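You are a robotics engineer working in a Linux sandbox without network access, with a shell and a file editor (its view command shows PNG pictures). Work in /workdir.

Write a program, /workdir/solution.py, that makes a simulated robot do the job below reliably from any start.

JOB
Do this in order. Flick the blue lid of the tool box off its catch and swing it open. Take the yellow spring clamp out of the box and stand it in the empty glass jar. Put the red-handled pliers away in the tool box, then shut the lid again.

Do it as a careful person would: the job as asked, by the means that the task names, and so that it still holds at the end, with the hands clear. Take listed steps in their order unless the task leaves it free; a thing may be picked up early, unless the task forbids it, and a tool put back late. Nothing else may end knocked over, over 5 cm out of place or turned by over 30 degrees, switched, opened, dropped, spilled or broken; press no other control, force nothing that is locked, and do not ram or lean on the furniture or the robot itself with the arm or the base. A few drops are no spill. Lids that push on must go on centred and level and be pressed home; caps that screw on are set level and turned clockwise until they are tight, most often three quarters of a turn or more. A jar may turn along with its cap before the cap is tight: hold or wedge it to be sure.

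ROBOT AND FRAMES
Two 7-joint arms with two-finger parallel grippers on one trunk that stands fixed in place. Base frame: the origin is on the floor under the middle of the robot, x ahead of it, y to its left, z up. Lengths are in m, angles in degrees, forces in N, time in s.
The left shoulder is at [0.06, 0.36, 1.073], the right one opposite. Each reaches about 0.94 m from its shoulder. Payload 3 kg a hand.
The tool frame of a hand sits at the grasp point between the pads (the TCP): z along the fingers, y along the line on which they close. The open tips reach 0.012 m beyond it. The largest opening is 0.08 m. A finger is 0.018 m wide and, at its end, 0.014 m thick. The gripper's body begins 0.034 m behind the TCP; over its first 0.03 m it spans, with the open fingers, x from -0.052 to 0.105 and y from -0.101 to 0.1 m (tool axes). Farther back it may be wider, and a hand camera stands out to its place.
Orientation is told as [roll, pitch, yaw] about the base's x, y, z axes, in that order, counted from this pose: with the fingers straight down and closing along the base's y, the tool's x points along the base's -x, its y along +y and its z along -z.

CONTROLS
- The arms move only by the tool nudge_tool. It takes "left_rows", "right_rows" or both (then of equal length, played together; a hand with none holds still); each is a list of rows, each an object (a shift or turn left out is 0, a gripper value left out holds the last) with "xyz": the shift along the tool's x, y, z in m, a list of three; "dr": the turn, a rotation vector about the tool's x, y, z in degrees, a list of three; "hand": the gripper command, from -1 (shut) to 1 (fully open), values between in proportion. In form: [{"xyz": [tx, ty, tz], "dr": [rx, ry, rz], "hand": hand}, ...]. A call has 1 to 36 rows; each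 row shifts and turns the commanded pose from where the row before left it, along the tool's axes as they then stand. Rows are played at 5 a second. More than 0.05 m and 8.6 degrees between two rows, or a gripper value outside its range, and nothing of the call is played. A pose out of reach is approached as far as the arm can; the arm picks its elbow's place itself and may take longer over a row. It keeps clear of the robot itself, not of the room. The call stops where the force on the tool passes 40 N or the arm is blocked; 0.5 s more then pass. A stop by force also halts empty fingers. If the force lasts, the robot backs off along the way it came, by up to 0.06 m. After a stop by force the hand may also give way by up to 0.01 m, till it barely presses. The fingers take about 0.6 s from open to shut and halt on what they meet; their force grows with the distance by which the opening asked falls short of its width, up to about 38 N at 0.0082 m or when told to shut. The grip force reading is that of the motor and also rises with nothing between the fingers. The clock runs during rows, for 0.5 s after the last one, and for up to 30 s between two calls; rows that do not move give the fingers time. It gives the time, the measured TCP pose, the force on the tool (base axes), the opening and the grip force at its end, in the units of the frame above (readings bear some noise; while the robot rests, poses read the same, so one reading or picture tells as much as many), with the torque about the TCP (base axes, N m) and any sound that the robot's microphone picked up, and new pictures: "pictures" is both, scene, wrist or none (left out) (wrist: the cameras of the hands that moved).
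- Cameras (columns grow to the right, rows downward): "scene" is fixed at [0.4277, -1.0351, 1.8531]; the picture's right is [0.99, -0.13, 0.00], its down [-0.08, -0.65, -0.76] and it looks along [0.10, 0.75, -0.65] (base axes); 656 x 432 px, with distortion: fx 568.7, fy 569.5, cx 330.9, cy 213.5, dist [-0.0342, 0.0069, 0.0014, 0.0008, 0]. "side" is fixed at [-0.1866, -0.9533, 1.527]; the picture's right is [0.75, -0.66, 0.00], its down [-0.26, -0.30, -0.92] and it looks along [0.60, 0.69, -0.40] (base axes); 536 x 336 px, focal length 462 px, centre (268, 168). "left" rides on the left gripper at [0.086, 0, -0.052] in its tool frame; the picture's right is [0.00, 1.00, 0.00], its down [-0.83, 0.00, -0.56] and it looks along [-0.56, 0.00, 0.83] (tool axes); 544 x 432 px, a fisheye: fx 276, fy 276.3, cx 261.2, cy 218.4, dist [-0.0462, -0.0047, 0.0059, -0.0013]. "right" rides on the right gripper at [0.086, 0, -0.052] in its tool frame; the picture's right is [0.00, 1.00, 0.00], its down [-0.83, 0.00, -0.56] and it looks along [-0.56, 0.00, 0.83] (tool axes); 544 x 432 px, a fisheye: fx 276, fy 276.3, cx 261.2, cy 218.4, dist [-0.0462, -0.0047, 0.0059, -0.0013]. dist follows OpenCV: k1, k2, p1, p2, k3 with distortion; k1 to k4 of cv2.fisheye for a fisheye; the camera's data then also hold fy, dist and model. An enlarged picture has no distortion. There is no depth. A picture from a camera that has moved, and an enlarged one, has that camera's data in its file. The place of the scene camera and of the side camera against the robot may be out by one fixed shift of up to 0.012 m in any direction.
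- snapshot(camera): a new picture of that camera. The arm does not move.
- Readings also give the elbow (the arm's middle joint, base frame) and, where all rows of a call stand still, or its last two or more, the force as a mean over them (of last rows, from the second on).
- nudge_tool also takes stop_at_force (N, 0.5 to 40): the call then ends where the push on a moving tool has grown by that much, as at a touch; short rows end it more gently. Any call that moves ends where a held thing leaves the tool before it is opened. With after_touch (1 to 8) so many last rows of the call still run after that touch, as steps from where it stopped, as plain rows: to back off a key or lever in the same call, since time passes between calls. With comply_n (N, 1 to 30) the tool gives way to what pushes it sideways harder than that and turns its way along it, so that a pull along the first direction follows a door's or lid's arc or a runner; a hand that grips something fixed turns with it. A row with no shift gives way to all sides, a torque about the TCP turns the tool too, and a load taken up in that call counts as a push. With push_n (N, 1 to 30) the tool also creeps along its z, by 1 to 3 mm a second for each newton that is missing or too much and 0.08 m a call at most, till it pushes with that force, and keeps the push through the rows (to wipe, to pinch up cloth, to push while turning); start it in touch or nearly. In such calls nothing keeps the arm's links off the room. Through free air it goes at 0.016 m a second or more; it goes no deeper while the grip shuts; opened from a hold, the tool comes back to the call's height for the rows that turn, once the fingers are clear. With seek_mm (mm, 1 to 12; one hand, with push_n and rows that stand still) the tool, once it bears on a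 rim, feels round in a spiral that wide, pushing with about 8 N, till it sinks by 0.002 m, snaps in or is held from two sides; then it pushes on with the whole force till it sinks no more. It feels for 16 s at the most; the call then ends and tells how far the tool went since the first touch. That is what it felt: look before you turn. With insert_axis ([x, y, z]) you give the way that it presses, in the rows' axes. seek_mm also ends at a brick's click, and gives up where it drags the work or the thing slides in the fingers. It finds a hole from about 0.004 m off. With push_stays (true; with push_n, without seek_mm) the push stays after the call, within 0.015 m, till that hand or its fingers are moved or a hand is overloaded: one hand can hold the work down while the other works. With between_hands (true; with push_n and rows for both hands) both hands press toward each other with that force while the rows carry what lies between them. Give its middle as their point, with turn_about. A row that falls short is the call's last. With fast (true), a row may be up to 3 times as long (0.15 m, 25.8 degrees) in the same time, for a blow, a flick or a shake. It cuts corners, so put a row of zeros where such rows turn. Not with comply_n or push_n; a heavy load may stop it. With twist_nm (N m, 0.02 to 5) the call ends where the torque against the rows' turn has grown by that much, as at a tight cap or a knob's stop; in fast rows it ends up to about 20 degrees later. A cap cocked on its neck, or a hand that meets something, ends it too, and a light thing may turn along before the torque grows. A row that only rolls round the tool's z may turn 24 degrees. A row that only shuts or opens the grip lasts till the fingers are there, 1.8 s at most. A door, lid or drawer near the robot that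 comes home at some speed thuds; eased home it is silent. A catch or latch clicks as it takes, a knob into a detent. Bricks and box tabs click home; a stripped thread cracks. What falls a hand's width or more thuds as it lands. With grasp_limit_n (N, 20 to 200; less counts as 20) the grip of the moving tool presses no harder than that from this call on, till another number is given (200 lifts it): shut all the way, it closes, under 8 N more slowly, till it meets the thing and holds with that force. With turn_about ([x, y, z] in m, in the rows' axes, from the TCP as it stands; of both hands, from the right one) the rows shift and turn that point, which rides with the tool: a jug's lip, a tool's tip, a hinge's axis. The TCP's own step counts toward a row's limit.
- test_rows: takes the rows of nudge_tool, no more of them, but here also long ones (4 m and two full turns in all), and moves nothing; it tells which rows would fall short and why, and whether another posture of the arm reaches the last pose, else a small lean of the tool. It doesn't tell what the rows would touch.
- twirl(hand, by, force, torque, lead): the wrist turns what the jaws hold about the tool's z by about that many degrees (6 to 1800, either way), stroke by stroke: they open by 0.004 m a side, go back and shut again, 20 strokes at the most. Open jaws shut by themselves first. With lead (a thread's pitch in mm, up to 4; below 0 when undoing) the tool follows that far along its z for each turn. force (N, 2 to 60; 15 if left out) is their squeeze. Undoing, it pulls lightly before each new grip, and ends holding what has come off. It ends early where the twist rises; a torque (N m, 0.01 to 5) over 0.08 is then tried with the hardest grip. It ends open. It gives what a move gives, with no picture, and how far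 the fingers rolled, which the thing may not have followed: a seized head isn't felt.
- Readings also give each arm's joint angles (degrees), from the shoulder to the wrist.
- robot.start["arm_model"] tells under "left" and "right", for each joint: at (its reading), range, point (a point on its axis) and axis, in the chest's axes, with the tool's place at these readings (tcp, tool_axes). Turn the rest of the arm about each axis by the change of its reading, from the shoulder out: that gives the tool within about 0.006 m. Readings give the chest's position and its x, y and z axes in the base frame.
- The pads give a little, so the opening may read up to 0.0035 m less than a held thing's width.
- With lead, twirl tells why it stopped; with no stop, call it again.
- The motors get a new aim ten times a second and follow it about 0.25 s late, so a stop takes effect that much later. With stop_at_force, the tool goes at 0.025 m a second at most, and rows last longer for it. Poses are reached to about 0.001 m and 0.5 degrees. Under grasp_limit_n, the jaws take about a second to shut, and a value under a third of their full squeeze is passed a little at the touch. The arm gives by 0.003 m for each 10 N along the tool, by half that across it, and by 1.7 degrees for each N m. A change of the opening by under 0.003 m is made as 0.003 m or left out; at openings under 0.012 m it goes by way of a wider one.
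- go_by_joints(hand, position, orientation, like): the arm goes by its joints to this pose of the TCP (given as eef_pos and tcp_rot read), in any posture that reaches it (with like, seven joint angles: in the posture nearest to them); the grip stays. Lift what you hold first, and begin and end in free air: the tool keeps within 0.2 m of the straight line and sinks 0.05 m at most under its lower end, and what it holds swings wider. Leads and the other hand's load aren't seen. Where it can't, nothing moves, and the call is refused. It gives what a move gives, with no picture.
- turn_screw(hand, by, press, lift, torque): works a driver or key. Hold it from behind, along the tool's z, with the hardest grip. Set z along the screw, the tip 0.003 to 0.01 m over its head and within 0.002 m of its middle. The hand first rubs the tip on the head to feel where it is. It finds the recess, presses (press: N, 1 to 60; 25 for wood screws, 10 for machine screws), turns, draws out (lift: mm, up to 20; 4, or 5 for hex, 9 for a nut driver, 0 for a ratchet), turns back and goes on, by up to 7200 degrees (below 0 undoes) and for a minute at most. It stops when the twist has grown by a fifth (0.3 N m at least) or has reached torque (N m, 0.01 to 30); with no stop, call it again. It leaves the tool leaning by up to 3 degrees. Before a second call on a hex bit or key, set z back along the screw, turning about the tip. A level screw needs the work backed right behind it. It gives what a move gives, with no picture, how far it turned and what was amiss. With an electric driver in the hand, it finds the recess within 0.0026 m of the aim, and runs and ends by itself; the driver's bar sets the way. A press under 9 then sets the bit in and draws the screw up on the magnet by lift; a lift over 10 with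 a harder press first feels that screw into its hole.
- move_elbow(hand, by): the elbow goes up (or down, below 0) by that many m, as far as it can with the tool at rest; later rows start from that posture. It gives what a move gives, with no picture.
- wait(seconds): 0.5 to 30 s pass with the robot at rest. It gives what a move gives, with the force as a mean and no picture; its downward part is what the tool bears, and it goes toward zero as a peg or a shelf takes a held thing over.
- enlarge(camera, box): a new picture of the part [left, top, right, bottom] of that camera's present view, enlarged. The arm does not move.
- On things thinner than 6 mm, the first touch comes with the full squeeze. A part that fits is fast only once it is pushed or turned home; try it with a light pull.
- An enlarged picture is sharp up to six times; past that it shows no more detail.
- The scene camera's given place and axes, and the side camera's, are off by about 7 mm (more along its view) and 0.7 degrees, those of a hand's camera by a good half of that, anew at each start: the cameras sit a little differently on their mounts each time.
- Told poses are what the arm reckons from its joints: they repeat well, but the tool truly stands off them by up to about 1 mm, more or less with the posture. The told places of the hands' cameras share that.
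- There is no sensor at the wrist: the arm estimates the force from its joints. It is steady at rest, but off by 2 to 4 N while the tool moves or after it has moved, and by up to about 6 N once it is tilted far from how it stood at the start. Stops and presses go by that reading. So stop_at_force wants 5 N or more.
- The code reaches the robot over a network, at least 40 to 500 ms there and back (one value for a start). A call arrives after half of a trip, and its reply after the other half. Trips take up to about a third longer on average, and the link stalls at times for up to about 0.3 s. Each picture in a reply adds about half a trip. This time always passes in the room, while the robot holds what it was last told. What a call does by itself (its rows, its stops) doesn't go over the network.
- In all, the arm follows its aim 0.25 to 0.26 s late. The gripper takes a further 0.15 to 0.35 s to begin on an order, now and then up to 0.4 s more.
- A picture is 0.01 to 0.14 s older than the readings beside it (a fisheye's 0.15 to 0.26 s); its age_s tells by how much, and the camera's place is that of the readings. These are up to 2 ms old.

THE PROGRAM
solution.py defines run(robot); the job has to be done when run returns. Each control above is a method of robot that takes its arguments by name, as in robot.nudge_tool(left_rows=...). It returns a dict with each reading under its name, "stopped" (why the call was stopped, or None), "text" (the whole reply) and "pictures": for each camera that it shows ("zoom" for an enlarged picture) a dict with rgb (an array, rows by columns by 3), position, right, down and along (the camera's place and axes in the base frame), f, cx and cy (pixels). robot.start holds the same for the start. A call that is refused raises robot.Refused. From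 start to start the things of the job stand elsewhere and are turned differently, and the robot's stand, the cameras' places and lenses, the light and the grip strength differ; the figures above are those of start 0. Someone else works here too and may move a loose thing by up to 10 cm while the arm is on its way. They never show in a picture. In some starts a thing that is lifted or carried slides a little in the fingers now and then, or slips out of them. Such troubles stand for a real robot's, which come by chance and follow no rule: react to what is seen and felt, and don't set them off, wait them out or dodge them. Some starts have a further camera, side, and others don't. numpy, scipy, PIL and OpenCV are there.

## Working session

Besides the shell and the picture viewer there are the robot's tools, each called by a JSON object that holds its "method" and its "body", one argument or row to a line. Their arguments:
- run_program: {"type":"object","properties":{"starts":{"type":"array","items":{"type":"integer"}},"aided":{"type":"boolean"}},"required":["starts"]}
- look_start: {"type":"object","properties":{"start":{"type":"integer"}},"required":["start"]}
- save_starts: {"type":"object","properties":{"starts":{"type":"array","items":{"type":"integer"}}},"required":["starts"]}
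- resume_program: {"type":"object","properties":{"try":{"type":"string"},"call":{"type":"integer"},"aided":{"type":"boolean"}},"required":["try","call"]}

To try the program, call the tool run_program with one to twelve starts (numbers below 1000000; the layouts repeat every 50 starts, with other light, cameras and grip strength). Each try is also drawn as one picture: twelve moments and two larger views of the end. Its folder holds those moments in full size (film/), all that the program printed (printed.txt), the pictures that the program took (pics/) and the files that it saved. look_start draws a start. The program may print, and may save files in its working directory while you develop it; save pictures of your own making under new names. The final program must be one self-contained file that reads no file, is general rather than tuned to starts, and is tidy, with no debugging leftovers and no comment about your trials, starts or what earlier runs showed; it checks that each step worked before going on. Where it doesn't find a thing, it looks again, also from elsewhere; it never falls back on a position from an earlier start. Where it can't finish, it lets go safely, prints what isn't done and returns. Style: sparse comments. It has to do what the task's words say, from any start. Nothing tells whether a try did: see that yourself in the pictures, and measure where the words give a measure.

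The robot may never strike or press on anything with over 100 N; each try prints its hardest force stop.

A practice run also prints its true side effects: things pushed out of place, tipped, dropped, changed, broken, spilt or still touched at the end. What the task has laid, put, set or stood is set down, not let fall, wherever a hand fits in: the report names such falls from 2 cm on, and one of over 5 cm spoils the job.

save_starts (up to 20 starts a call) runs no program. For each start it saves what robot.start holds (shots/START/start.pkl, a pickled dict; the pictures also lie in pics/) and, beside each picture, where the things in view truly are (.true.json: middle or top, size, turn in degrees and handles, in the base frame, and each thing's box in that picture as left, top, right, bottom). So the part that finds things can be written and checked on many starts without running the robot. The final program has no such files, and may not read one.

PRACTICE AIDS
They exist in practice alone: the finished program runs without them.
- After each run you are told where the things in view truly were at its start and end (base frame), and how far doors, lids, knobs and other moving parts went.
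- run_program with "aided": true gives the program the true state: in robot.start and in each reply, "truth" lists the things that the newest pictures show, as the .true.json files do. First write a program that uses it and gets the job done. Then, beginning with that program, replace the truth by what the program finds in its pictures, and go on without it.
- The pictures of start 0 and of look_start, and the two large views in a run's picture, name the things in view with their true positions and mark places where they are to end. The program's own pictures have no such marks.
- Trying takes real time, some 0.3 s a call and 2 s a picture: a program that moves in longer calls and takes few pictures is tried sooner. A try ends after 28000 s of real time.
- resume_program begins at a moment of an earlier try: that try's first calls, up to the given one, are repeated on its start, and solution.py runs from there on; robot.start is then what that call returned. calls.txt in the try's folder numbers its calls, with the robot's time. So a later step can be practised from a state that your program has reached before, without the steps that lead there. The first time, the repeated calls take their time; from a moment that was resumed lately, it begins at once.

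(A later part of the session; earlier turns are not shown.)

```bash
cd /workdir; cat src/30_arm.py src/40_hand.py src/50_plan.py; cat dev/hooks.py
```

```text
# ---------------------------------------------------------------- arms

class Arm:
    """Kinematics of one arm, for many postures at a time, and balls that cover it."""

    def __init__(self, start, hand):
        model = start["arm_model"][hand]
        chest, origin = np.array(start["chest axes"], float).T, np.array(start["chest position"], float)
        self.zero = np.array(model["at"], float)
        self.low, self.high = np.array(model["range"], float).T
        self.points = np.array(model["point"]) @ chest.T + origin
        self.axes = unit(np.array(model["axis"]) @ chest.T)
        self.tcp = chest @ model["tcp"] + origin
        self.tool = chest @ np.array(model["tool_axes"]).T
        self.cross = np.cross(np.eye(3), self.axes[:, None])
        self.cover()

    def cover(self):
        shoulder, elbow, wrist = self.points[[1, 3, 5]]
        upper = self.axes[2] * np.sign(self.axes[2] @ (elbow - shoulder))
        fore = self.axes[4] * np.sign(self.axes[4] @ (wrist - elbow))
        finger = self.tool[:, 2]
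        hub = self.tcp + finger * ((wrist - self.tcp) @ finger)
        bulge = unit(np.cross(hub - wrist, finger))
        balls = [(3, shoulder + 0.25 * upper, 0.068)]
        balls += [(4, elbow + d * self.axes[3], 0.064) for d in (-0.055, 0, 0.055)]
        balls += [(5, wrist - d * fore + b * bulge, r) for d, b, r in (
            (0.29, 0, 0.064), (0.22, 0.005, 0.06), (0.16, 0.05, 0.05), (0.11, 0.085, 0.036),
            (0.06, 0.09, 0.038), (0, 0.08, 0.054), (0, 0.03, 0.055))]
        balls += [(6, wrist, 0.055)] + [(6, hub + d * finger, 0.052) for d in (-0.045, 0.01, 0.065)]
        self.link = np.array([b[0] for b in balls])
        self.centres = np.array([b[1] for b in balls])
        self.radii = np.array([b[2] for b in balls])

    def links(self, q):
        angle = np.radians(np.atleast_2d(q) - self.zero)[..., None, None]
        own = np.eye(3) + np.sin(angle) * self.cross + (1 - np.cos(angle)) * (self.cross @ self.cross)
        shift = self.points - np.einsum("nkij,kj->nki", own, self.points)
        turns, shifts = [np.tile(np.eye(3), (len(own), 1, 1))], [np.zeros((len(own), 3))]
        for k in range(7):
            shifts.append(shifts[-1] + np.einsum("nij,nj->ni", turns[-1], shift[:, k]))
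            turns.append(turns[-1] @ own[:, k])
        return np.stack(turns, 1), np.stack(shifts, 1)

    def forward(self, q):
        """TCP places, tool axes and Jacobians (turns weighted as 0.25 m a radian)."""
        turns, shifts = self.links(q)
        tcp = turns[:, 7] @ self.tcp + shifts[:, 7]
        points = np.einsum("nkij,kj->nki", turns[:, :7], self.points) + shifts[:, :7]
        axes = np.einsum("nkij,kj->nki", turns[:, :7], self.axes)
        jacobian = np.concatenate([np.cross(axes, tcp[:, None] - points), 0.25 * axes], -1)
        return tcp, turns[:, 7] @ self.tool, jacobian.transpose(0, 2, 1)

    def balls(self, q):
        turns, shifts = self.links(q)
        return (turns[:, self.link] @ self.centres[..., None])[..., 0] + shifts[:, self.link]

    def solve(self, position, axes, q, rounds):
        """Postures near q that reach the poses, and which of them got there."""
        q = np.atleast_2d(q).astype(float)
        for left in range(rounds, -1, -1):
            tcp, tool, jacobian = self.forward(q)
            turn = Rotation.from_matrix(axes @ tool.transpose(0, 2, 1)).as_rotvec()
            error = np.concatenate([position - tcp, 0.25 * turn], -1)
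            size = np.linalg.norm(error, axis=1)
            if not left or size.max() < 1e-4:
                return q, size < 5e-4
            square = jacobian @ jacobian.transpose(0, 2, 1) + 1e-4 * np.eye(6)
            step = np.degrees(np.einsum("nik,ni->nk", jacobian, np.linalg.solve(square, error[..., None])[..., 0]))
            step *= np.minimum(1, 20 / np.maximum(np.abs(step).max(1, keepdims=True), 1e-9))
            q = np.clip(q + step, self.low, self.high)

    def track(self, positions, axes, q):
        """Follows rows of poses (one row for each posture); gives the postures and which rows were kept to."""
        postures, kept = [], np.ones(len(q), bool)
        for k in range(positions.shape[1]):
            moved, there = self.solve(positions[:, k], axes[:, k], q, 5)
            kept &= there & (np.abs(moved - q).max(1) < 35)
            q = moved
            postures.append(q)
        return np.stack(postures, 1), kept

    def strain(self, q):
        """Grows near the joints' limits and near singular postures."""
        margin = np.minimum(q - self.low, self.high - q)
        weakest = np.linalg.svd(self.forward(q)[2], compute_uv=False)[:, -1]
        return (np.clip(1 - margin / 18, 0, 1) ** 2).sum(1) * 4 + np.clip(1 - weakest / 0.06, 0, 1) ** 2 * 4


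class Hand:
    """One arm of the robot with its gripper and camera."""

    BODY = np.array([[0, y, z, 0.031] for y in span(0.072, 0.036) for z in (-0.064, -0.1)]
                    + [[-0.034, y, -0.075, 0.02] for y in span(0.035, 0.035)]
                    + [[0.093, 0, -0.062, 0.018], [0.058, 0, -0.08, 0.012]])

    def __init__(self, robot, readings, side):
        self.robot, self.readings, self.side = robot, readings, side
        self.arm = Arm(readings, side)
        self.aim = self.pose()
        self.held = self.seat = None
        self.parked = False
        self.shut_lid_angle = 0.0
        self.mount, _ = find_mount(readings["pictures"][side], self.opening())

    def read(self, name):
        return np.array(self.readings[f"{self.side}_{name}"], float)

    def pose(self):
        return self.read("eef_pos"), rot("xyz", self.read("tcp_rot")) @ FINGERS_DOWN

    def joints(self):
        return self.read("joint angles")

    def opening(self):
        return float(self.read("opening"))

    def grips_something(self):
        return self.opening() > 0.012 and self.read("finger_force") > 3

    def heard(self, sound):
        return sound in self.readings["text"]

    def fingers(self, opening):
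        """Balls that cover the fingers and what they hold."""
        balls = [[0, side * (opening / 2 + y), z, radius] for side in (-1, 1)
                 for y, z, radius in ((0.007, 0.002, 0.01), (0.017, -0.022, 0.012))]
        if self.held:
            balls += [[*(self.seat[0] + self.seat[1] @ ball[:3]), ball[3]] for ball in self.held.balls]
        return np.array(balls)

    def view(self, picture):
        view = View(picture, self.mount)
        view.mask_gripper(self.pose(), self.opening())
        return view

    def look(self):
        reply = self.robot.snapshot(camera=self.side)
        return self.view(reply["pictures"][self.side])

    def note(self, reply):
        self.readings.update(reply)
        if reply["stopped"]:
            self.aim = self.pose()
        return reply["stopped"]

    def play(self, rows, **options):
        return self.note(self.robot.nudge_tool(**{f"{self.side}_rows": rows}, **options))

    def follow(self, poses, step=0.03, turn=7.0, **options):
        """Moves through the poses; gives why the arm stopped short, or None."""
        while poses:
            way = fill_in([self.aim, *poses], step, turn)
            part = way[:36]
            rows = [{"xyz": (before.T @ (end - start)).tolist(), "dr": turn_between(before, after).tolist()}
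                    for (start, before), (end, after) in itertools.pairwise([self.aim, *part])]
            self.aim = part[-1]
            stopped = self.play(rows, **options)
            # A springy thing that gives in the fingers can be reported as lost.
            if stopped and not ("left the tool" in stopped and self.grips_something()):
                return stopped
            poses = way[np.argmin([apart(pose, self.aim) for pose in part]) + 1 if stopped else 36:]
        return None

    def check(self, stopped):
        if self.held and not self.grips_something():
            lost, self.held = self.held, None
            raise Trouble(f"the {lost.name} slipped out of the fingers")
        if stopped:
            raise Trouble(f"the {self.side} arm {stopped}")

    def move(self, *poses, step=0.03, turn=7.0):
        """Moves through free air and makes sure of the last pose."""
        for _ in range(3):
            self.check(self.follow(poses, step, turn))
            if apart(self.pose(), poses[-1]) < 0.0035:
                return
            self.aim, poses = self.pose(), poses[-1:]
        if apart(self.pose(), poses[-1]) > 0.01:
            raise Trouble(f"the {self.side} arm fell short of its aim")

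    def feel(self, pose, force, by=()):
        """Goes toward the pose till it meets something; gives the distance that is left."""
        self.follow([*by, pose], step=0.005, stop_at_force=force)
        return np.linalg.norm(self.pose()[0] - pose[0])

    @contextmanager
    def leaving_by(self, *poses):
        """Makes sure that the hand comes out of a tight place, whatever happens in it."""
        try:
            yield
        except Trouble:
            self.follow(poses, step=0.015)
            raise
        self.move(*poses, step=0.015)

    def grip(self, *openings):
        rows = [{"hand": opening / 0.04 - 1} for opening in openings]
        if self.play(rows + rows[-1:]):
            self.play(rows[-1:] * 2)
        return self.opening()

    def set_opening(self, opening):
        if abs(self.opening() - opening) > 0.002:
            self.grip(opening)

    def release(self, opening):
        self.held = None
        self.grip(*np.linspace(self.opening(), min(opening, FULL_OPENING), 5)[1:])

    def go_by_joints(self, q, pose=None):
        self.aim = pose or tuple(part[0] for part in self.arm.forward(q)[:2])
        angles = Rotation.from_matrix(self.aim[1] @ FINGERS_DOWN).as_euler("xyz", degrees=True)
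        try:
            reply = self.robot.go_by_joints(hand=self.side, position=self.aim[0].tolist(),
                                            orientation=angles.tolist(), like=q.tolist())
        except self.robot.Refused as refusal:
            self.aim = self.pose()
            raise Trouble(str(refusal)) from None
        self.check(self.note(reply))


# ---------------------------------------------------------------- keeping clear
# Blocks are x from, x to, y from, y to, z from, z to. The furniture is told from the box's place.

ROBOT = [[-0.2, 0.17, -0.5, 0.5, 0, 0.74], [-0.2, -0.07, -0.06, 0.06, 0, 2],
         [-0.01, 0.13, 0.29, 0.43, 0, 1.12], [-0.01, 0.13, -0.43, -0.29, 0, 1.12]]
COUNTER = [[-0.2, 0.45, -1.3, 0.8, 0.6, TABLE_Z]]
FURNITURE = [[0.45, 1, -2, 2, 0, 2], [-2, 1, 0.8, 1, 0, 2], [0.285, 0.45, -0.7, 0.8, 1.26, 1.45],
             [-2, -0.69, 0.5, 0.8, 0, 2], [-0.7, -0.075, 0.555, 0.8, 1.03, 1.6], [-0.44, -0.36, 0.52, 0.56, 1.2, 1.4],
             [0.155, 0.42, -0.085, 0.265, 0.82, 1.06], [0.1, 0.42, -0.63, -0.135, 0.82, 0.905],
             [0.08, 0.12, 0.43, 0.72, 0.82, 0.88], [0.2, 0.35, 0.38, 0.78, 0.82, 0.96],
             [0, 0.4, -1.2, -0.85, 0.82, 1.25]]
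BOX_WALLS = [[-0.102, -0.094, -0.197, 0.197, TABLE_Z, BOX_RIM], [0.094, 0.11, -0.197, 0.197, TABLE_Z, BOX_RIM],
             [-0.102, 0.11, 0.189, 0.197, TABLE_Z, BOX_RIM], [-0.102, 0.11, -0.197, -0.189, TABLE_Z, BOX_RIM]]
LID = [[-0.22, 0, -0.198, 0.198, 0, 0.06], [-0.125, -0.085, -0.08, 0.08, 0.06, 0.09]]
JAR = [[-0.042, 0.042, -0.042, 0.042, TABLE_Z, JAR_RIM]]
JAR_UNSEEN = [[-0.19, 0.1, -0.72, -0.22, TABLE_Z, JAR_RIM]]
CLAMP_IN_JAR = [[-0.04, 0.04, -0.04, 0.04, JAR_RIM, 1.0]]


@dataclass
class Way:
    """A row of tool poses that would do a step; cost says how little it is liked."""
    poses: list
    cost: float = 0.0
    note: object = None


class Planner:
    """Picks hands, postures and routes that keep the arms clear of the room and of each other."""

    def __init__(self, hands):
        self.hands = hands
        self.things = {}
        self.random = np.random.default_rng(0)
        self.put("robot", ROBOT, (np.zeros(3), np.eye(3)))

    def put(self, name, blocks, pose):
        self.things[name] = (np.array(blocks, float).reshape(-1, 3, 2), pose)

    def distances(self, points, names):
        nearest = np.full(points.shape[:-1], 1.0, np.float32)
        for name in names:
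            blocks, (origin, axes) = self.things[name]
            inside = ((points - origin) @ axes).astype(np.float32)
            for block in blocks.astype(np.float32):
                beyond = np.maximum(np.maximum(block[:, 0] - inside, inside - block[:, 1]), 0)
                nearest = np.minimum(nearest, np.sqrt(np.einsum("...i,...i", beyond, beyond)))
        return nearest

    def from_other_arm(self, hand, points):
        other = next(h for h in self.hands if h is not hand)
        position, axes = other.pose()
        parts = np.vstack([other.BODY, other.fingers(other.opening())])
        centres = np.vstack([other.arm.balls(other.joints())[0], position + parts[:, :3] @ axes.T])
        radii = np.concatenate([other.arm.radii, parts[:, 3]]) + 0.02
        return (cdist(points.reshape(-1, 3), centres) - radii).min(1).reshape(points.shape[:-1])

    def clearance(self, hand, points, radii, skip):
        nearest = self.distances(points, set(self.things) - set(skip))
        if "other arm" not in skip:
            nearest = np.minimum(nearest, self.from_other_arm(hand, points))
        return (nearest - radii).min(-1)

    def arm_clearance(self, hand, q, skip=()):
        balls = hand.arm.balls(q.reshape(-1, 7))
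        return self.clearance(hand, balls, hand.arm.radii + 0.004, skip).reshape(q.shape[:-1])

    def tool_clearance(self, hand, positions, axes, opening, touch=(), skip=()):
        """The fingers and their load may touch some things; others are skipped altogether."""
        result = np.inf
        for parts, left_out in ((hand.BODY, skip), (hand.fingers(opening), (*touch, *skip))):
            points = positions[..., None, :] + parts[:, :3] @ np.swapaxes(axes, -1, -2)
            result = np.minimum(result, self.clearance(hand, points, parts[:, 3], left_out))
        return result

    def postures(self, hand, positions, axes, skip):
        """First postures from which the arm can keep to these rows of poses: each with its cost and its row."""
        arm, now, rows = hand.arm, hand.joints(), np.arange(len(positions))
        approaches = [fill_in([hand.aim, first], 0.05, 15) for first in zip(positions[:, 0], axes[:, 0])]
        direct, kept = arm.track(*stacked(approaches), np.tile(now, (len(rows), 1)))
        rows = np.concatenate([rows[kept], np.resize(rows, 900)])
        seeds = np.vstack([direct[kept, -1], self.random.uniform(arm.low + 15, arm.high - 15, (900, 7))])
        detour = (np.arange(len(rows)) >= kept.sum()) * (3.0 if hand.held else 1.5) + hand.parked
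        first, there = arm.solve(positions[rows, 0], axes[rows, 0], seeds, 30)
        if not there.any():
            return []
        rows, first, detour = rows[there], first[there], detour[there]
        q, kept = arm.track(positions[rows], axes[rows], first)
        cost = (detour + 0.012 * np.abs(first - now).max(1) + arm.strain(q.reshape(-1, 7)).reshape(len(q), -1).max(1)
                + 2 * crowding(self.arm_clearance(hand, q, skip).min(1)))
        return [(cost[k], rows[k], first[k]) for k in np.flatnonzero(kept & np.isfinite(cost))]

    def rank(self, ways, hands, opening=None, touch=(), skip=(), margin=0.0):
        """The ways that can be done, best first, each with a hand and a first posture for it."""
        positions, axes = stacked([way.poses[:1] + fill_in(way.poses, 0.05, 15) for way in ways])
        options = []
        for hand in hands:
            room = self.tool_clearance(hand, positions, axes, hand.opening() if opening is None else opening,
                                       (*touch, "counter"), skip).min(1)
            cost = np.array([way.cost for way in ways]) + crowding(room - margin)
            order = np.argsort(cost)[:np.isfinite(cost).sum()]
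            for liked in filter(len, (order[:60], order[60::len(order) // 150 + 1])):
                found = self.postures(hand, positions[liked], axes[liked], skip)
                options += [(cost[liked[k]] + effort, ways[liked[k]], hand, first) for effort, k, first in found]
                if found:
                    break
        if not options:
            raise OutOfReach("no arm can get there without touching something")
        return [option[1:] for option in sorted(options, key=lambda option: option[0])]

    def best_hand(self, ways, skip=(), **options):
        return self.rank(ways, self.hands, skip=(*skip, "other arm"), **options)[0][1]

    def bring(self, hand, ways, **options):
        """Brings the hand to the start of the best way that it has a route to."""
        tried = []
        for way, _, posture in self.rank(ways, [hand], **options):
            if len(tried) < 8 and all(np.abs(posture - other).max() > 30 for other in tried):
                if self.travel(hand, way.poses[0], posture):
                    return way
                tried.append(posture)
        raise Trouble(f"no clear route for the {hand.side} arm")

    def route_clearance(self, hand, q):
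        positions, axes, _ = hand.arm.forward(q.reshape(-1, 7))
        tool = self.tool_clearance(hand, positions, axes, hand.opening()).reshape(q.shape[:-1])
        return np.minimum(tool, self.arm_clearance(hand, q)), positions.reshape(*q.shape[:-1], 3)

    def travel(self, hand, pose, goal):
        """Moves the hand to the pose, with its arm in about the goal posture; False if no route is clear."""
        now = hand.joints()
        ends, _ = self.route_clearance(hand, np.array([now, goal]))
        q, kept = hand.arm.track(*stacked([fill_in([hand.aim, pose], 0.02, 7)]), now[None])
        if kept[0] and np.abs(q[0, -1] - goal).max() < 15:
            if self.route_clearance(hand, q[0])[0].min() > min(0.02, ends.min() - 0.004):
                hand.move(pose, step=0.025 if hand.held else 0.04)
                return True
        share = np.linspace(0, 1, 41)
        needed = np.minimum(0.03, np.minimum(ends[0] + 0.2 * share, ends[1] + 0.2 * (1 - share)) - 0.004)
        for vias, spread in ((1, 15), (1, 40), (2, 30), (2, 55), (3, 45), (3, 70)):
            nodes = np.tile(np.linspace(now, goal, vias + 2), (250, 1, 1))
            nodes[1:, 1:-1] += self.random.normal(0, spread, (249, vias, 7)) * self.random.random((249, 1, 1))
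            nodes[:, 1:-1] = np.clip(nodes[:, 1:-1], hand.arm.low + 5, hand.arm.high - 5)
            weights = np.clip(1 - np.abs(share[:, None] * (vias + 1) - np.arange(vias + 2)), 0, 1)
            room, positions = self.route_clearance(hand, weights @ nodes)
            length = np.linalg.norm(np.diff(positions, axis=1), axis=2).sum(1)
            cost = length + 0.003 * np.abs(np.diff(nodes, axis=1)).max(2).sum(1) + 0.1 * crowding(room[:, 3:-3].min(1))
            if hand.held:
                cost += 10 * self.distances(positions * [1, 1, 0] + TABLE_Z * UP, ("counter",)).max(1)
            cost = np.where((room > needed).all(1), cost, np.inf)
            if np.isfinite(cost.min()):
                stops = [start + (end - start) * part for start, end in itertools.pairwise(nodes[cost.argmin()])
                         for part in np.linspace(0, 1, int(np.abs(end - start).max() / 40) + 2)[1:]]
                for stop in stops[:-1]:
                    hand.go_by_joints(stop)
                hand.go_by_joints(goal, pose)
                return True
        return False


def stacked(rows):
    """Rows of poses as arrays of one length."""
    longest = max(map(len, rows))
    rows = [row + row[-1:] * (longest - len(row)) for row in rows]
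    return np.array([[pose[0] for pose in row] for row in rows]), np.array([[pose[1] for pose in row] for row in rows])


def crowding(clearance):
    return np.where(clearance > 0, 0.03 / (np.abs(clearance) + 0.004), np.inf)




# ================= DEV HOOKS
import pickle, time, traceback
np.set_printoptions(precision=4, suppress=True, linewidth=220)
_log = []
_out = print
_tracefile = open("trace.txt", "w")
def print(*a):
    if str(a[0]).startswith(("Trying", "Not done", "Done")): _out(f"[{_state.get('calls')}]", *a)
    _out(" ".join(map(str, a)).replace("np.float64", "").replace("np.float32", "").replace("array", ""), file=_tracefile, flush=True)
_state = {"n": 0, "last": None, "robot": None}
_NAMES = ("tool box", "tool box lid", "preserving jar", "pliers", "spring clamp")
def _truth(r):
    return {t["name"]: t for t in r.get("truth") or [] if t["name"] in _NAMES and "centre" in t}
_seen = {}
def _brief(T):
    out = []
    for k, v in T.items():
        line = f"{k.split()[-1]}: {v['centre']} " + " ".join(f"{a[:4]}={v[a]}" for a in ("yaw", "tilt", "now", "foot_top_z") if a in v)
        if _seen.get(k) != line: out.append(line)
        _seen[k] = line
    return "; ".join(out)
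class _Spy:
    def __init__(s, robot):
        s._r = robot; s.start = robot.start; s.Refused = robot.Refused; s.calls = 0
    def __getattr__(s, name):
        f = getattr(s._r, name)
        def g(**k):
            r = f(**k); s.calls += 1; _state['calls'] = s.calls
            h = k.get("hand") or k.get("camera") or ("left" if "left_rows" in k else "right")
            _state["last"] = r
            if name in ("snapshot", "enlarge"):
                print(f"[{s.calls}] look {h}", _brief(_truth(r)))
            else:
                extra = [l for l in r["text"].split("\n") if not l.startswith(("left", "right", "chest", "clock"))]
                print(f"[{s.calls}] {name[:5]} {h} t={r['clock']}", r[h + "_eef_pos"], r[h + "_tcp_rot"], "F", r[h + "_ft_force"], "op", r[h + "_opening"], r[h + "_finger_force"], "q", [round(x) for x in r[h + "_joint angles"]], *extra)
            return r
        return g
def _wrap_finder(name):
    f = globals()[name]
    def g(view, *a):
        out = f(view, *a)
        if not isinstance(view, list) and hasattr(view, "tag"):
            _log.append((name, view.tag, [x.name if isinstance(x, Tool) else x for x in a], out))
        print("   >", name, getattr(view, "tag", ""), [x.name for x in a if isinstance(x, Tool)], out if name not in ("find_held", "fit_held") else (out[0][0], Rotation.from_matrix(out[0][1] @ FLIPPED).as_euler("YZX", degrees=True), out[1]))
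        return out
    globals()[name] = g
for _n in ("find_shut_box", "fit_box", "find_jar", "find_lying", "find_held", "fit_held", "jar_has_moved", "standing_match"):
    _wrap_finder(_n)
_look = Hand.look
def _look2(self):
    v = _look(self); _state["n"] += 1; v.tag = _state["n"]
    r = _state["last"]; p = dict(r["pictures"][self.side]); p["rgb"] = cv2.imencode(".png", p["rgb"])[1]
    _log.append(("view", v.tag, dict(picture=p, mount=self.mount, pose=self.pose(), opening=self.opening(), truth=_truth(r), side=self.side)))
    return v
Hand.look = _look2
def _trace(cls, name):
    f = getattr(cls, name)
    def g(self, *a, **k):
        t = time.process_time()
        if cls is Job: print("==", name)
        out = f(self, *a, **k)
        if name == "travel": print("   travel", a[0].side, a[2].round(), out)
        return out
    setattr(cls, name, g)
_trace(Planner, "travel")
for _n in dir(Job):
    if _n in ("open_lid", "flick", "raise_lid", "lower_lid", "press_lid", "shut_lid", "take_clamp", "move_clamp", "aim_at_jar", "stand_clamp", "clamp_stands", "stow_pliers", "aim_at_box", "draw_aside", "hover", "locate", "locate_jar", "lay_on_counter", "lay_down", "survey", "let_go"):
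        _trace(Job, _n)
_run = run
def run(robot):
    try:
        _run(_Spy(robot))
    except Exception:
        _out(traceback.format_exc().strip().split("\n")[-1]); print(traceback.format_exc())
    finally:
        pickle.dump(_log, open("log.pkl", "wb"))
```

{"method": "run_program", "body": {
  "starts": [30,31,32,33,34,35,36,37,38],
  "aided": true
}}

```text
start 30: the program ran to its end; ended at 194 s after 102 calls; force stops 0; side effects: none; picture: runs/037_start30/film.png
truly, at the start (base frame, m): tool box lid middle [0.629, 0.0, 0.987], turned to -0.0 degrees (shut 0.0, open 105.0); preserving jar middle [0.514, -0.329, 0.876], turned 121.0 degrees; pliers middle [0.608, 0.328, 0.828], turned -78.0 degrees; cheese safe right door middle [0.389, 0.57, 1.3], turned to 0.0 degrees (shut 0.0, open 95.0)
truly, at the end (base frame, m): tool box lid middle [0.63, 0.0, 0.987], turned to -0.0 degrees (shut 0.0, open 105.0); spring clamp middle [0.532, -0.339, 0.904], turned -16.0 degrees; preserving jar middle [0.514, -0.328, 0.876], turned 122.0 degrees; pliers middle [0.627, -0.004, 0.832], turned -42.0 degrees; cheese safe right door middle [0.389, 0.57, 1.3], turned to 0.0 degrees (shut 0.0, open 95.0)
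truly, parts that move: tool box lid turns from 0 (shut) to 105 (open) degrees: -0 at the start, -0 to 104.5 on the way, -0 at the end; cheese safe right door turns from 0 (shut) to 95 (open) degrees: 0 at the start, 0 to 0 on the way, 0 at the end; jam table spoon drawer slides from 0 (shut) to 352 (open) mm: 0 at the start, 0 to 0 on the way, 0 at the end; left hot plate heat dial turns from 210 (shut) to 0 (open) degrees: 210 at the start, 210 to 210 on the way, 210 at the end; jam table lid drawer slides from 0 (shut) to 352 (open) mm: 0 at the start, 0 to 0 on the way, 0 at the end; raisins tin lid turns from 0 (shut) to 105 (open) degrees: -0 at the start, -0 to -0 on the way, -0 at the end; vanilla tin lid turns from 0 (shut) to 105 (open) degrees: -0 at the start, -0 to -0 on the way, -0 at the end; poppy tin lid turns from 0 (shut) to 105 (open) degrees: -0 at the start, -0 to -0 on the way, -0 at the end
[102] Done.

start 31: the program ran to its end; ended at 217 s after 104 calls; force stops 0; side effects: none; picture: runs/037_start31/film.png
truly, at the start (base frame, m): tool box lid middle [0.679, 0.0, 0.987], turned to -0.0 degrees (shut 0.0, open 105.0); preserving jar middle [0.611, -0.482, 0.876], turned -126.0 degrees; pliers middle [0.627, 0.484, 0.828], turned 175.0 degrees; cheese safe right door middle [0.439, 0.57, 1.3], turned to 0.0 degrees (shut 0.0, open 95.0)
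truly, at the end (base frame, m): tool box lid middle [0.682, -0.002, 0.987], turned to -0.0 degrees (shut 0.0, open 105.0); spring clamp middle [0.622, -0.502, 0.904], turned -60.0 degrees; preserving jar middle [0.611, -0.484, 0.876], turned -123.0 degrees; pliers middle [0.676, 0.004, 0.832], turned -145.0 degrees; tool box top [0.683, -0.002, 0.824], turned -89.0 degrees; cheese safe right door middle [0.439, 0.57, 1.3], turned to 0.0 degrees (shut 0.0, open 95.0); cheese safe left door middle [0.141, 0.57, 1.3], turned to 0.0 degrees (shut 0.0, open 95.0)
truly, parts that move: tool box lid turns from 0 (shut) to 105 (open) degrees: -0 at the start, -0 to 105 on the way, -0 at the end; cheese safe right door turns from 0 (shut) to 95 (open) degrees: 0 at the start, 0 to 0 on the way, 0 at the end; jam table spoon drawer slides from 0 (shut) to 352 (open) mm: 0 at the start, 0 to 0 on the way, 0 at the end; left hot plate heat dial turns from 210 (shut) to 0 (open) degrees: 210 at the start, 210 to 210 on the way, 210 at the end; jam table lid drawer slides from 0 (shut) to 352 (open) mm: 0 at the start, 0 to 0 on the way, 0 at the end; raisins tin lid turns from 0 (shut) to 105 (open) degrees: -0 at the start, -0 to -0 on the way, -0 at the end; vanilla tin lid turns from 0 (shut) to 105 (open) degrees: -0 at the start, -0 to -0 on the way, -0 at the end; poppy tin lid turns from 0 (shut) to 105 (open) degrees: -0 at the start, -0 to -0 on the way, -0 at the end
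[104] Done.

start 32: the program ran to its end; ended at 183 s after 95 calls; force stops 1, the hardest at 40 N; side effects: none; picture: runs/037_start32/film.png
truly, at the start (base frame, m): tool box lid middle [0.679, 0.05, 0.987], turned to -0.0 degrees (shut 0.0, open 105.0); preserving jar middle [0.598, -0.28, 0.876], turned -50.0 degrees; pliers middle [0.6, 0.441, 0.828], turned -3.0 degrees; cheese safe right door middle [0.439, 0.62, 1.3], turned to 0.0 degrees (shut 0.0, open 95.0)
truly, at the end (base frame, m): tool box lid middle [0.68, 0.05, 0.987], turned to -0.0 degrees (shut 0.0, open 105.0); spring clamp middle [0.607, -0.3, 0.905], turned -59.0 degrees; preserving jar middle [0.597, -0.281, 0.876], turned -48.0 degrees; pliers middle [0.687, 0.042, 0.832], turned 43.0 degrees; tool box top [0.681, 0.05, 0.824], turned -89.0 degrees; cheese safe right door middle [0.439, 0.62, 1.3], turned to 0.0 degrees (shut 0.0, open 95.0); cheese safe left door middle [0.141, 0.62, 1.3], turned to 0.0 degrees (shut 0.0, open 95.0)
truly, parts that move: tool box lid turns from 0 (shut) to 105 (open) degrees: -0 at the start, -0 to 105 on the way, -0 at the end; cheese safe right door turns from 0 (shut) to 95 (open) degrees: 0 at the start, 0 to 0 on the way, 0 at the end; left hot plate heat dial turns from 210 (shut) to 0 (open) degrees: 210 at the start, 210 to 210 on the way, 210 at the end; raisins tin lid turns from 0 (shut) to 105 (open) degrees: -0 at the start, -0 to -0 on the way, -0 at the end; vanilla tin lid turns from 0 (shut) to 105 (open) degrees: -0 at the start, -0 to -0 on the way, -0 at the end; poppy tin lid turns from 0 (shut) to 105 (open) degrees: -0 at the start, -0 to -0 on the way, -0 at the end; cheese safe left door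 turns from 0 (shut) to 95 (open) degrees: 0 at the start, 0 to 0 on the way, 0 at the end; slow cooker heat dial turns from 210 (shut) to 0 (open) degrees: 210 at the start, 210 to 210 on the way, 210 at the end
[95] Done.

start 33: the program ran to its end; ended at 248 s after 116 calls; force stops 0; side effects: none; picture: runs/037_start33/film.png
truly, at the start (base frame, m): tool box lid middle [0.729, 0.0, 0.987], turned to -0.0 degrees (shut 0.0, open 105.0); preserving jar middle [0.651, -0.513, 0.876], turned 79.0 degrees; pliers middle [0.618, 0.473, 0.828], turned -18.0 degrees; cheese safe right door middle [0.489, 0.57, 1.3], turned to 0.0 degrees (shut 0.0, open 95.0); cheese safe left door middle [0.191, 0.57, 1.3], turned to 0.0 degrees (shut 0.0, open 95.0)
truly, at the end (base frame, m): tool box lid middle [0.73, 0.0, 0.987], turned to -0.0 degrees (shut 0.0, open 105.0); spring clamp middle [0.653, -0.537, 0.905], turned -106.0 degrees; preserving jar middle [0.65, -0.516, 0.876], turned 82.0 degrees; pliers middle [0.735, -0.009, 0.832], turned 43.0 degrees; tool box top [0.731, 0.0, 0.824], turned -90.0 degrees; cheese safe right door middle [0.489, 0.57, 1.3], turned to 0.0 degrees (shut 0.0, open 95.0); cheese safe left door middle [0.191, 0.57, 1.3], turned to 0.0 degrees (shut 0.0, open 95.0)
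truly, parts that move: tool box lid turns from 0 (shut) to 105 (open) degrees: -0 at the start, -0 to 105 on the way, -0 at the end; cheese safe right door turns from 0 (shut) to 95 (open) degrees: 0 at the start, 0 to 0 on the way, 0 at the end; cheese safe left door turns from 0 (shut) to 95 (open) degrees: 0 at the start, 0 to 0 on the way, 0 at the end; jam table spoon drawer slides from 0 (shut) to 352 (open) mm: 0 at the start, 0 to 0 on the way, 0 at the end; left hot plate heat dial turns from 210 (shut) to 0 (open) degrees: 210 at the start, 210 to 210 on the way, 210 at the end; jam table lid drawer slides from 0 (shut) to 352 (open) mm: 0 at the start, 0 to 0 on the way, 0 at the end; raisins tin lid turns from 0 (shut) to 105 (open) degrees: -0 at the start, -0 to -0 on the way, -0 at the end; vanilla tin lid turns from 0 (shut) to 105 (open) degrees: -0 at the start, -0 to -0 on the way, -0 at the end
[34] Trying to stand the clamp in the jar: the clamp went out of sight.
[41] Trying to stand the clamp in the jar: the clamp went out of sight.
[116] Done.

start 34: the program ran to its end; ended at 203 s after 105 calls; force stops 0; side effects: none; picture: runs/037_start34/film.png
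truly, at the start (base frame, m): tool box lid middle [0.679, 0.0, 0.987], turned to -0.0 degrees (shut 0.0, open 105.0); preserving jar middle [0.634, -0.434, 0.876], turned 165.0 degrees; pliers middle [0.592, 0.407, 0.828], turned 128.0 degrees; cheese safe right door middle [0.439, 0.57, 1.3], turned to 0.0 degrees (shut 0.0, open 95.0)
truly, at the end (base frame, m): tool box lid middle [0.681, 0.002, 0.987], turned to -0.0 degrees (shut 0.0, open 105.0); spring clamp middle [0.644, -0.453, 0.904], turned -71.0 degrees; preserving jar middle [0.634, -0.434, 0.876], turned 165.0 degrees; pliers middle [0.68, -0.005, 0.832], turned -42.0 degrees; tool box top [0.682, 0.002, 0.824], turned -90.0 degrees; cheese safe right door middle [0.439, 0.57, 1.3], turned to 0.0 degrees (shut 0.0, open 95.0); cheese safe left door middle [0.141, 0.57, 1.3], turned to 0.0 degrees (shut 0.0, open 95.0); wheel of hard cheese middle [0.26, 0.69, 1.096], turned -180.0 degrees
truly, parts that move: tool box lid turns from 0 (shut) to 105 (open) degrees: -0 at the start, -0 to 104.2 on the way, -0 at the end; cheese safe right door turns from 0 (shut) to 95 (open) degrees: 0 at the start, 0 to 0 on the way, 0 at the end; jam table spoon drawer slides from 0 (shut) to 352 (open) mm: 0 at the start, 0 to 0 on the way, 0 at the end; left hot plate heat dial turns from 210 (shut) to 0 (open) degrees: 210 at the start, 210 to 210 on the way, 210 at the end; jam table lid drawer slides from 0 (shut) to 352 (open) mm: 0 at the start, 0 to 0 on the way, 0 at the end; raisins tin lid turns from 0 (shut) to 105 (open) degrees: -0 at the start, -0 to -0 on the way, -0 at the end; vanilla tin lid turns from 0 (shut) to 105 (open) degrees: -0 at the start, -0 to -0 on the way, -0 at the end;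 poppy tin lid turns from 0 (shut) to 105 (open) degrees: -0 at the start, -0 to -0 on the way, -0 at the end
[105] Done.

start 35: the program ran to its end; ended at 205 s after 92 calls; force stops 0; side effects: none; picture: runs/037_start35/film.png
truly, at the start (base frame, m): tool box lid middle [0.679, 0.05, 0.987], turned to -0.0 degrees (shut 0.0, open 105.0); preserving jar middle [0.557, -0.228, 0.876], turned 99.0 degrees; pliers middle [0.656, 0.38, 0.828], turned 52.0 degrees; cheese safe right door middle [0.439, 0.62, 1.3], turned to 0.0 degrees (shut 0.0, open 95.0)
truly, at the end (base frame, m): tool box lid middle [0.679, 0.049, 0.987], turned to -0.0 degrees (shut 0.0, open 105.0); spring clamp middle [0.574, -0.239, 0.905], turned -54.0 degrees; preserving jar middle [0.556, -0.227, 0.876], turned 100.0 degrees; pliers middle [0.677, 0.049, 0.832], turned -42.0 degrees; cheese safe right door middle [0.439, 0.62, 1.3], turned to 0.0 degrees (shut 0.0, open 95.0); cheese safe left door middle [0.141, 0.62, 1.3], turned to 0.0 degrees (shut 0.0, open 95.0)
truly, parts that move: tool box lid turns from 0 (shut) to 105 (open) degrees: -0 at the start, -0 to 105 on the way, -0 at the end; cheese safe right door turns from 0 (shut) to 95 (open) degrees: 0 at the start, 0 to 0 on the way, 0 at the end; cheese safe left door turns from 0 (shut) to 95 (open) degrees: 0 at the start, 0 to 0 on the way, 0 at the end; jam table spoon drawer slides from 0 (shut) to 352 (open) mm: 0 at the start, 0 to 0 on the way, 0 at the end; left hot plate heat dial turns from 210 (shut) to 0 (open) degrees: 210 at the start, 210 to 210 on the way, 210 at the end; jam table lid drawer slides from 0 (shut) to 352 (open) mm: 0 at the start, 0 to 0 on the way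, 0 at the end; raisins tin lid turns from 0 (shut) to 105 (open) degrees: -0 at the start, -0 to -0 on the way, -0 at the end; vanilla tin lid turns from 0 (shut) to 105 (open) degrees: -0 at the start, -0 to -0 on the way, -0 at the end
[92] Done.

start 36: the program ran to its end; ended at 210 s after 104 calls; force stops 0; side effects: none; picture: runs/037_start36/film.png
truly, at the start (base frame, m): tool box lid middle [0.679, 0.0, 0.987], turned to -0.0 degrees (shut 0.0, open 105.0); preserving jar middle [0.567, -0.38, 0.876], turned 178.0 degrees; pliers middle [0.636, 0.327, 0.828], turned -171.0 degrees; cheese safe right door middle [0.439, 0.57, 1.3], turned to 0.0 degrees (shut 0.0, open 95.0)
truly, at the end (base frame, m): tool box lid middle [0.679, 0.002, 0.987], turned to -0.0 degrees (shut 0.0, open 105.0); spring clamp middle [0.578, -0.404, 0.909], turned -101.0 degrees; preserving jar middle [0.566, -0.386, 0.876], turned 173.0 degrees; pliers middle [0.683, 0.012, 0.832], turned -136.0 degrees; tool box top [0.68, 0.002, 0.824], turned -89.0 degrees; cheese safe right door middle [0.439, 0.57, 1.3], turned to 0.0 degrees (shut 0.0, open 95.0); cheese safe left door middle [0.141, 0.57, 1.3], turned to 0.0 degrees (shut 0.0, open 95.0)
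truly, parts that move: tool box lid turns from 0 (shut) to 105 (open) degrees: -0 at the start, -0 to 105 on the way, -0 at the end; cheese safe right door turns from 0 (shut) to 95 (open) degrees: 0 at the start, 0 to 0 on the way, 0 at the end; slow cooker heat dial turns from 210 (shut) to 0 (open) degrees: 210 at the start, 210 to 210 on the way, 210 at the end; jam table spoon drawer slides from 0 (shut) to 352 (open) mm: 0 at the start, 0 to 0 on the way, 0 at the end; left hot plate heat dial turns from 210 (shut) to 0 (open) degrees: 210 at the start, 210 to 210 on the way, 210 at the end; jam table lid drawer slides from 0 (shut) to 352 (open) mm: 0 at the start, 0 to 0 on the way, 0 at the end; raisins tin lid turns from 0 (shut) to 105 (open) degrees: -0 at the start, -0 to -0 on the way, -0 at the end; vanilla tin lid turns from 0 (shut) to 105 (open) degrees: -0 at the start, -0 to -0 on the way, -0 at the end
[104] Done.

start 37: the program ran to its end; ended at 187 s after 100 calls; force stops 0; side effects: none; picture: runs/037_start37/film.png
truly, at the start (base frame, m): tool box lid middle [0.729, 0.0, 0.987], turned to -0.0 degrees (shut 0.0, open 105.0); preserving jar middle [0.6, -0.535, 0.876], turned -59.0 degrees; pliers middle [0.707, 0.35, 0.828], turned -59.0 degrees; cheese safe right door middle [0.489, 0.57, 1.3], turned to 0.0 degrees (shut 0.0, open 95.0)
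truly, at the end (base frame, m): tool box lid middle [0.73, 0.0, 0.987], turned to -0.0 degrees (shut 0.0, open 105.0); spring clamp middle [0.6, -0.561, 0.905], turned -126.0 degrees; preserving jar middle [0.596, -0.54, 0.876], turned -61.0 degrees; pliers middle [0.738, -0.009, 0.832], turned 42.0 degrees; tool box top [0.731, 0.0, 0.824], turned -90.0 degrees; cheese safe left door middle [0.191, 0.57, 1.3], turned to 0.0 degrees (shut 0.0, open 95.0); cheese safe right door middle [0.489, 0.57, 1.3], turned to 0.0 degrees (shut 0.0, open 95.0)
truly, parts that move: tool box lid turns from 0 (shut) to 105 (open) degrees: -0 at the start, -0 to 104.2 on the way, -0 at the end; cheese safe right door turns from 0 (shut) to 95 (open) degrees: 0 at the start, 0 to 0 on the way, 0 at the end; cheese safe left door turns from 0 (shut) to 95 (open) degrees: 0 at the start, 0 to 0 on the way, 0 at the end; jam table spoon drawer slides from 0 (shut) to 352 (open) mm: 0 at the start, 0 to 0 on the way, 0 at the end; left hot plate heat dial turns from 210 (shut) to 0 (open) degrees: 210 at the start, 210 to 210 on the way, 210 at the end; jam table lid drawer slides from 0 (shut) to 352 (open) mm: 0 at the start, 0 to 0 on the way, 0 at the end; raisins tin lid turns from 0 (shut) to 105 (open) degrees: -0 at the start, -0 to -0 on the way, -0 at the end; vanilla tin lid turns from 0 (shut) to 105 (open) degrees: -0 at the start, -0 to -0 on the way, -0 at the end
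[100] Done.

start 38: the program ran to its end; ended at 240 s after 110 calls; force stops 0; side effects: none; picture: runs/037_start38/film.png
truly, at the start (base frame, m): tool box lid middle [0.729, 0.0, 0.987], turned to -0.0 degrees (shut 0.0, open 105.0); preserving jar middle [0.609, -0.377, 0.876], turned 164.0 degrees; pliers middle [0.578, 0.332, 0.828], turned 88.0 degrees; cheese safe right door middle [0.489, 0.57, 1.3], turned to 0.0 degrees (shut 0.0, open 95.0)
truly, at the end (base frame, m): tool box lid middle [0.729, -0.001, 0.987], turned to -0.0 degrees (shut 0.0, open 105.0); spring clamp middle [0.616, -0.399, 0.905], turned -85.0 degrees; preserving jar middle [0.606, -0.38, 0.876], turned 165.0 degrees; pliers middle [0.724, -0.003, 0.832], turned -41.0 degrees; cheese safe right door middle [0.489, 0.57, 1.3], turned to 0.0 degrees (shut 0.0, open 95.0); cheese safe left door middle [0.191, 0.57, 1.3], turned to 0.0 degrees (shut 0.0, open 95.0)
truly, parts that move: tool box lid turns from 0 (shut) to 105 (open) degrees: -0 at the start, -0 to 104.1 on the way, -0 at the end; cheese safe right door turns from 0 (shut) to 95 (open) degrees: 0 at the start, 0 to 0 on the way, 0 at the end; cheese safe left door turns from 0 (shut) to 95 (open) degrees: 0 at the start, 0 to 0 on the way, 0 at the end; slow cooker heat dial turns from 210 (shut) to 0 (open) degrees: 210 at the start, 210 to 210 on the way, 210 at the end; jam table spoon drawer slides from 0 (shut) to 352 (open) mm: 0 at the start, 0 to 0 on the way, 0 at the end; left hot plate heat dial turns from 210 (shut) to 0 (open) degrees: 210 at the start, 210 to 210 on the way, 210 at the end; jam table lid drawer slides from 0 (shut) to 352 (open) mm: 0 at the start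, 0 to 0 on the way, 0 at the end; raisins tin lid turns from 0 (shut) to 105 (open) degrees: -0 at the start, -0 to -0 on the way, -0 at the end
[110] Done.
```

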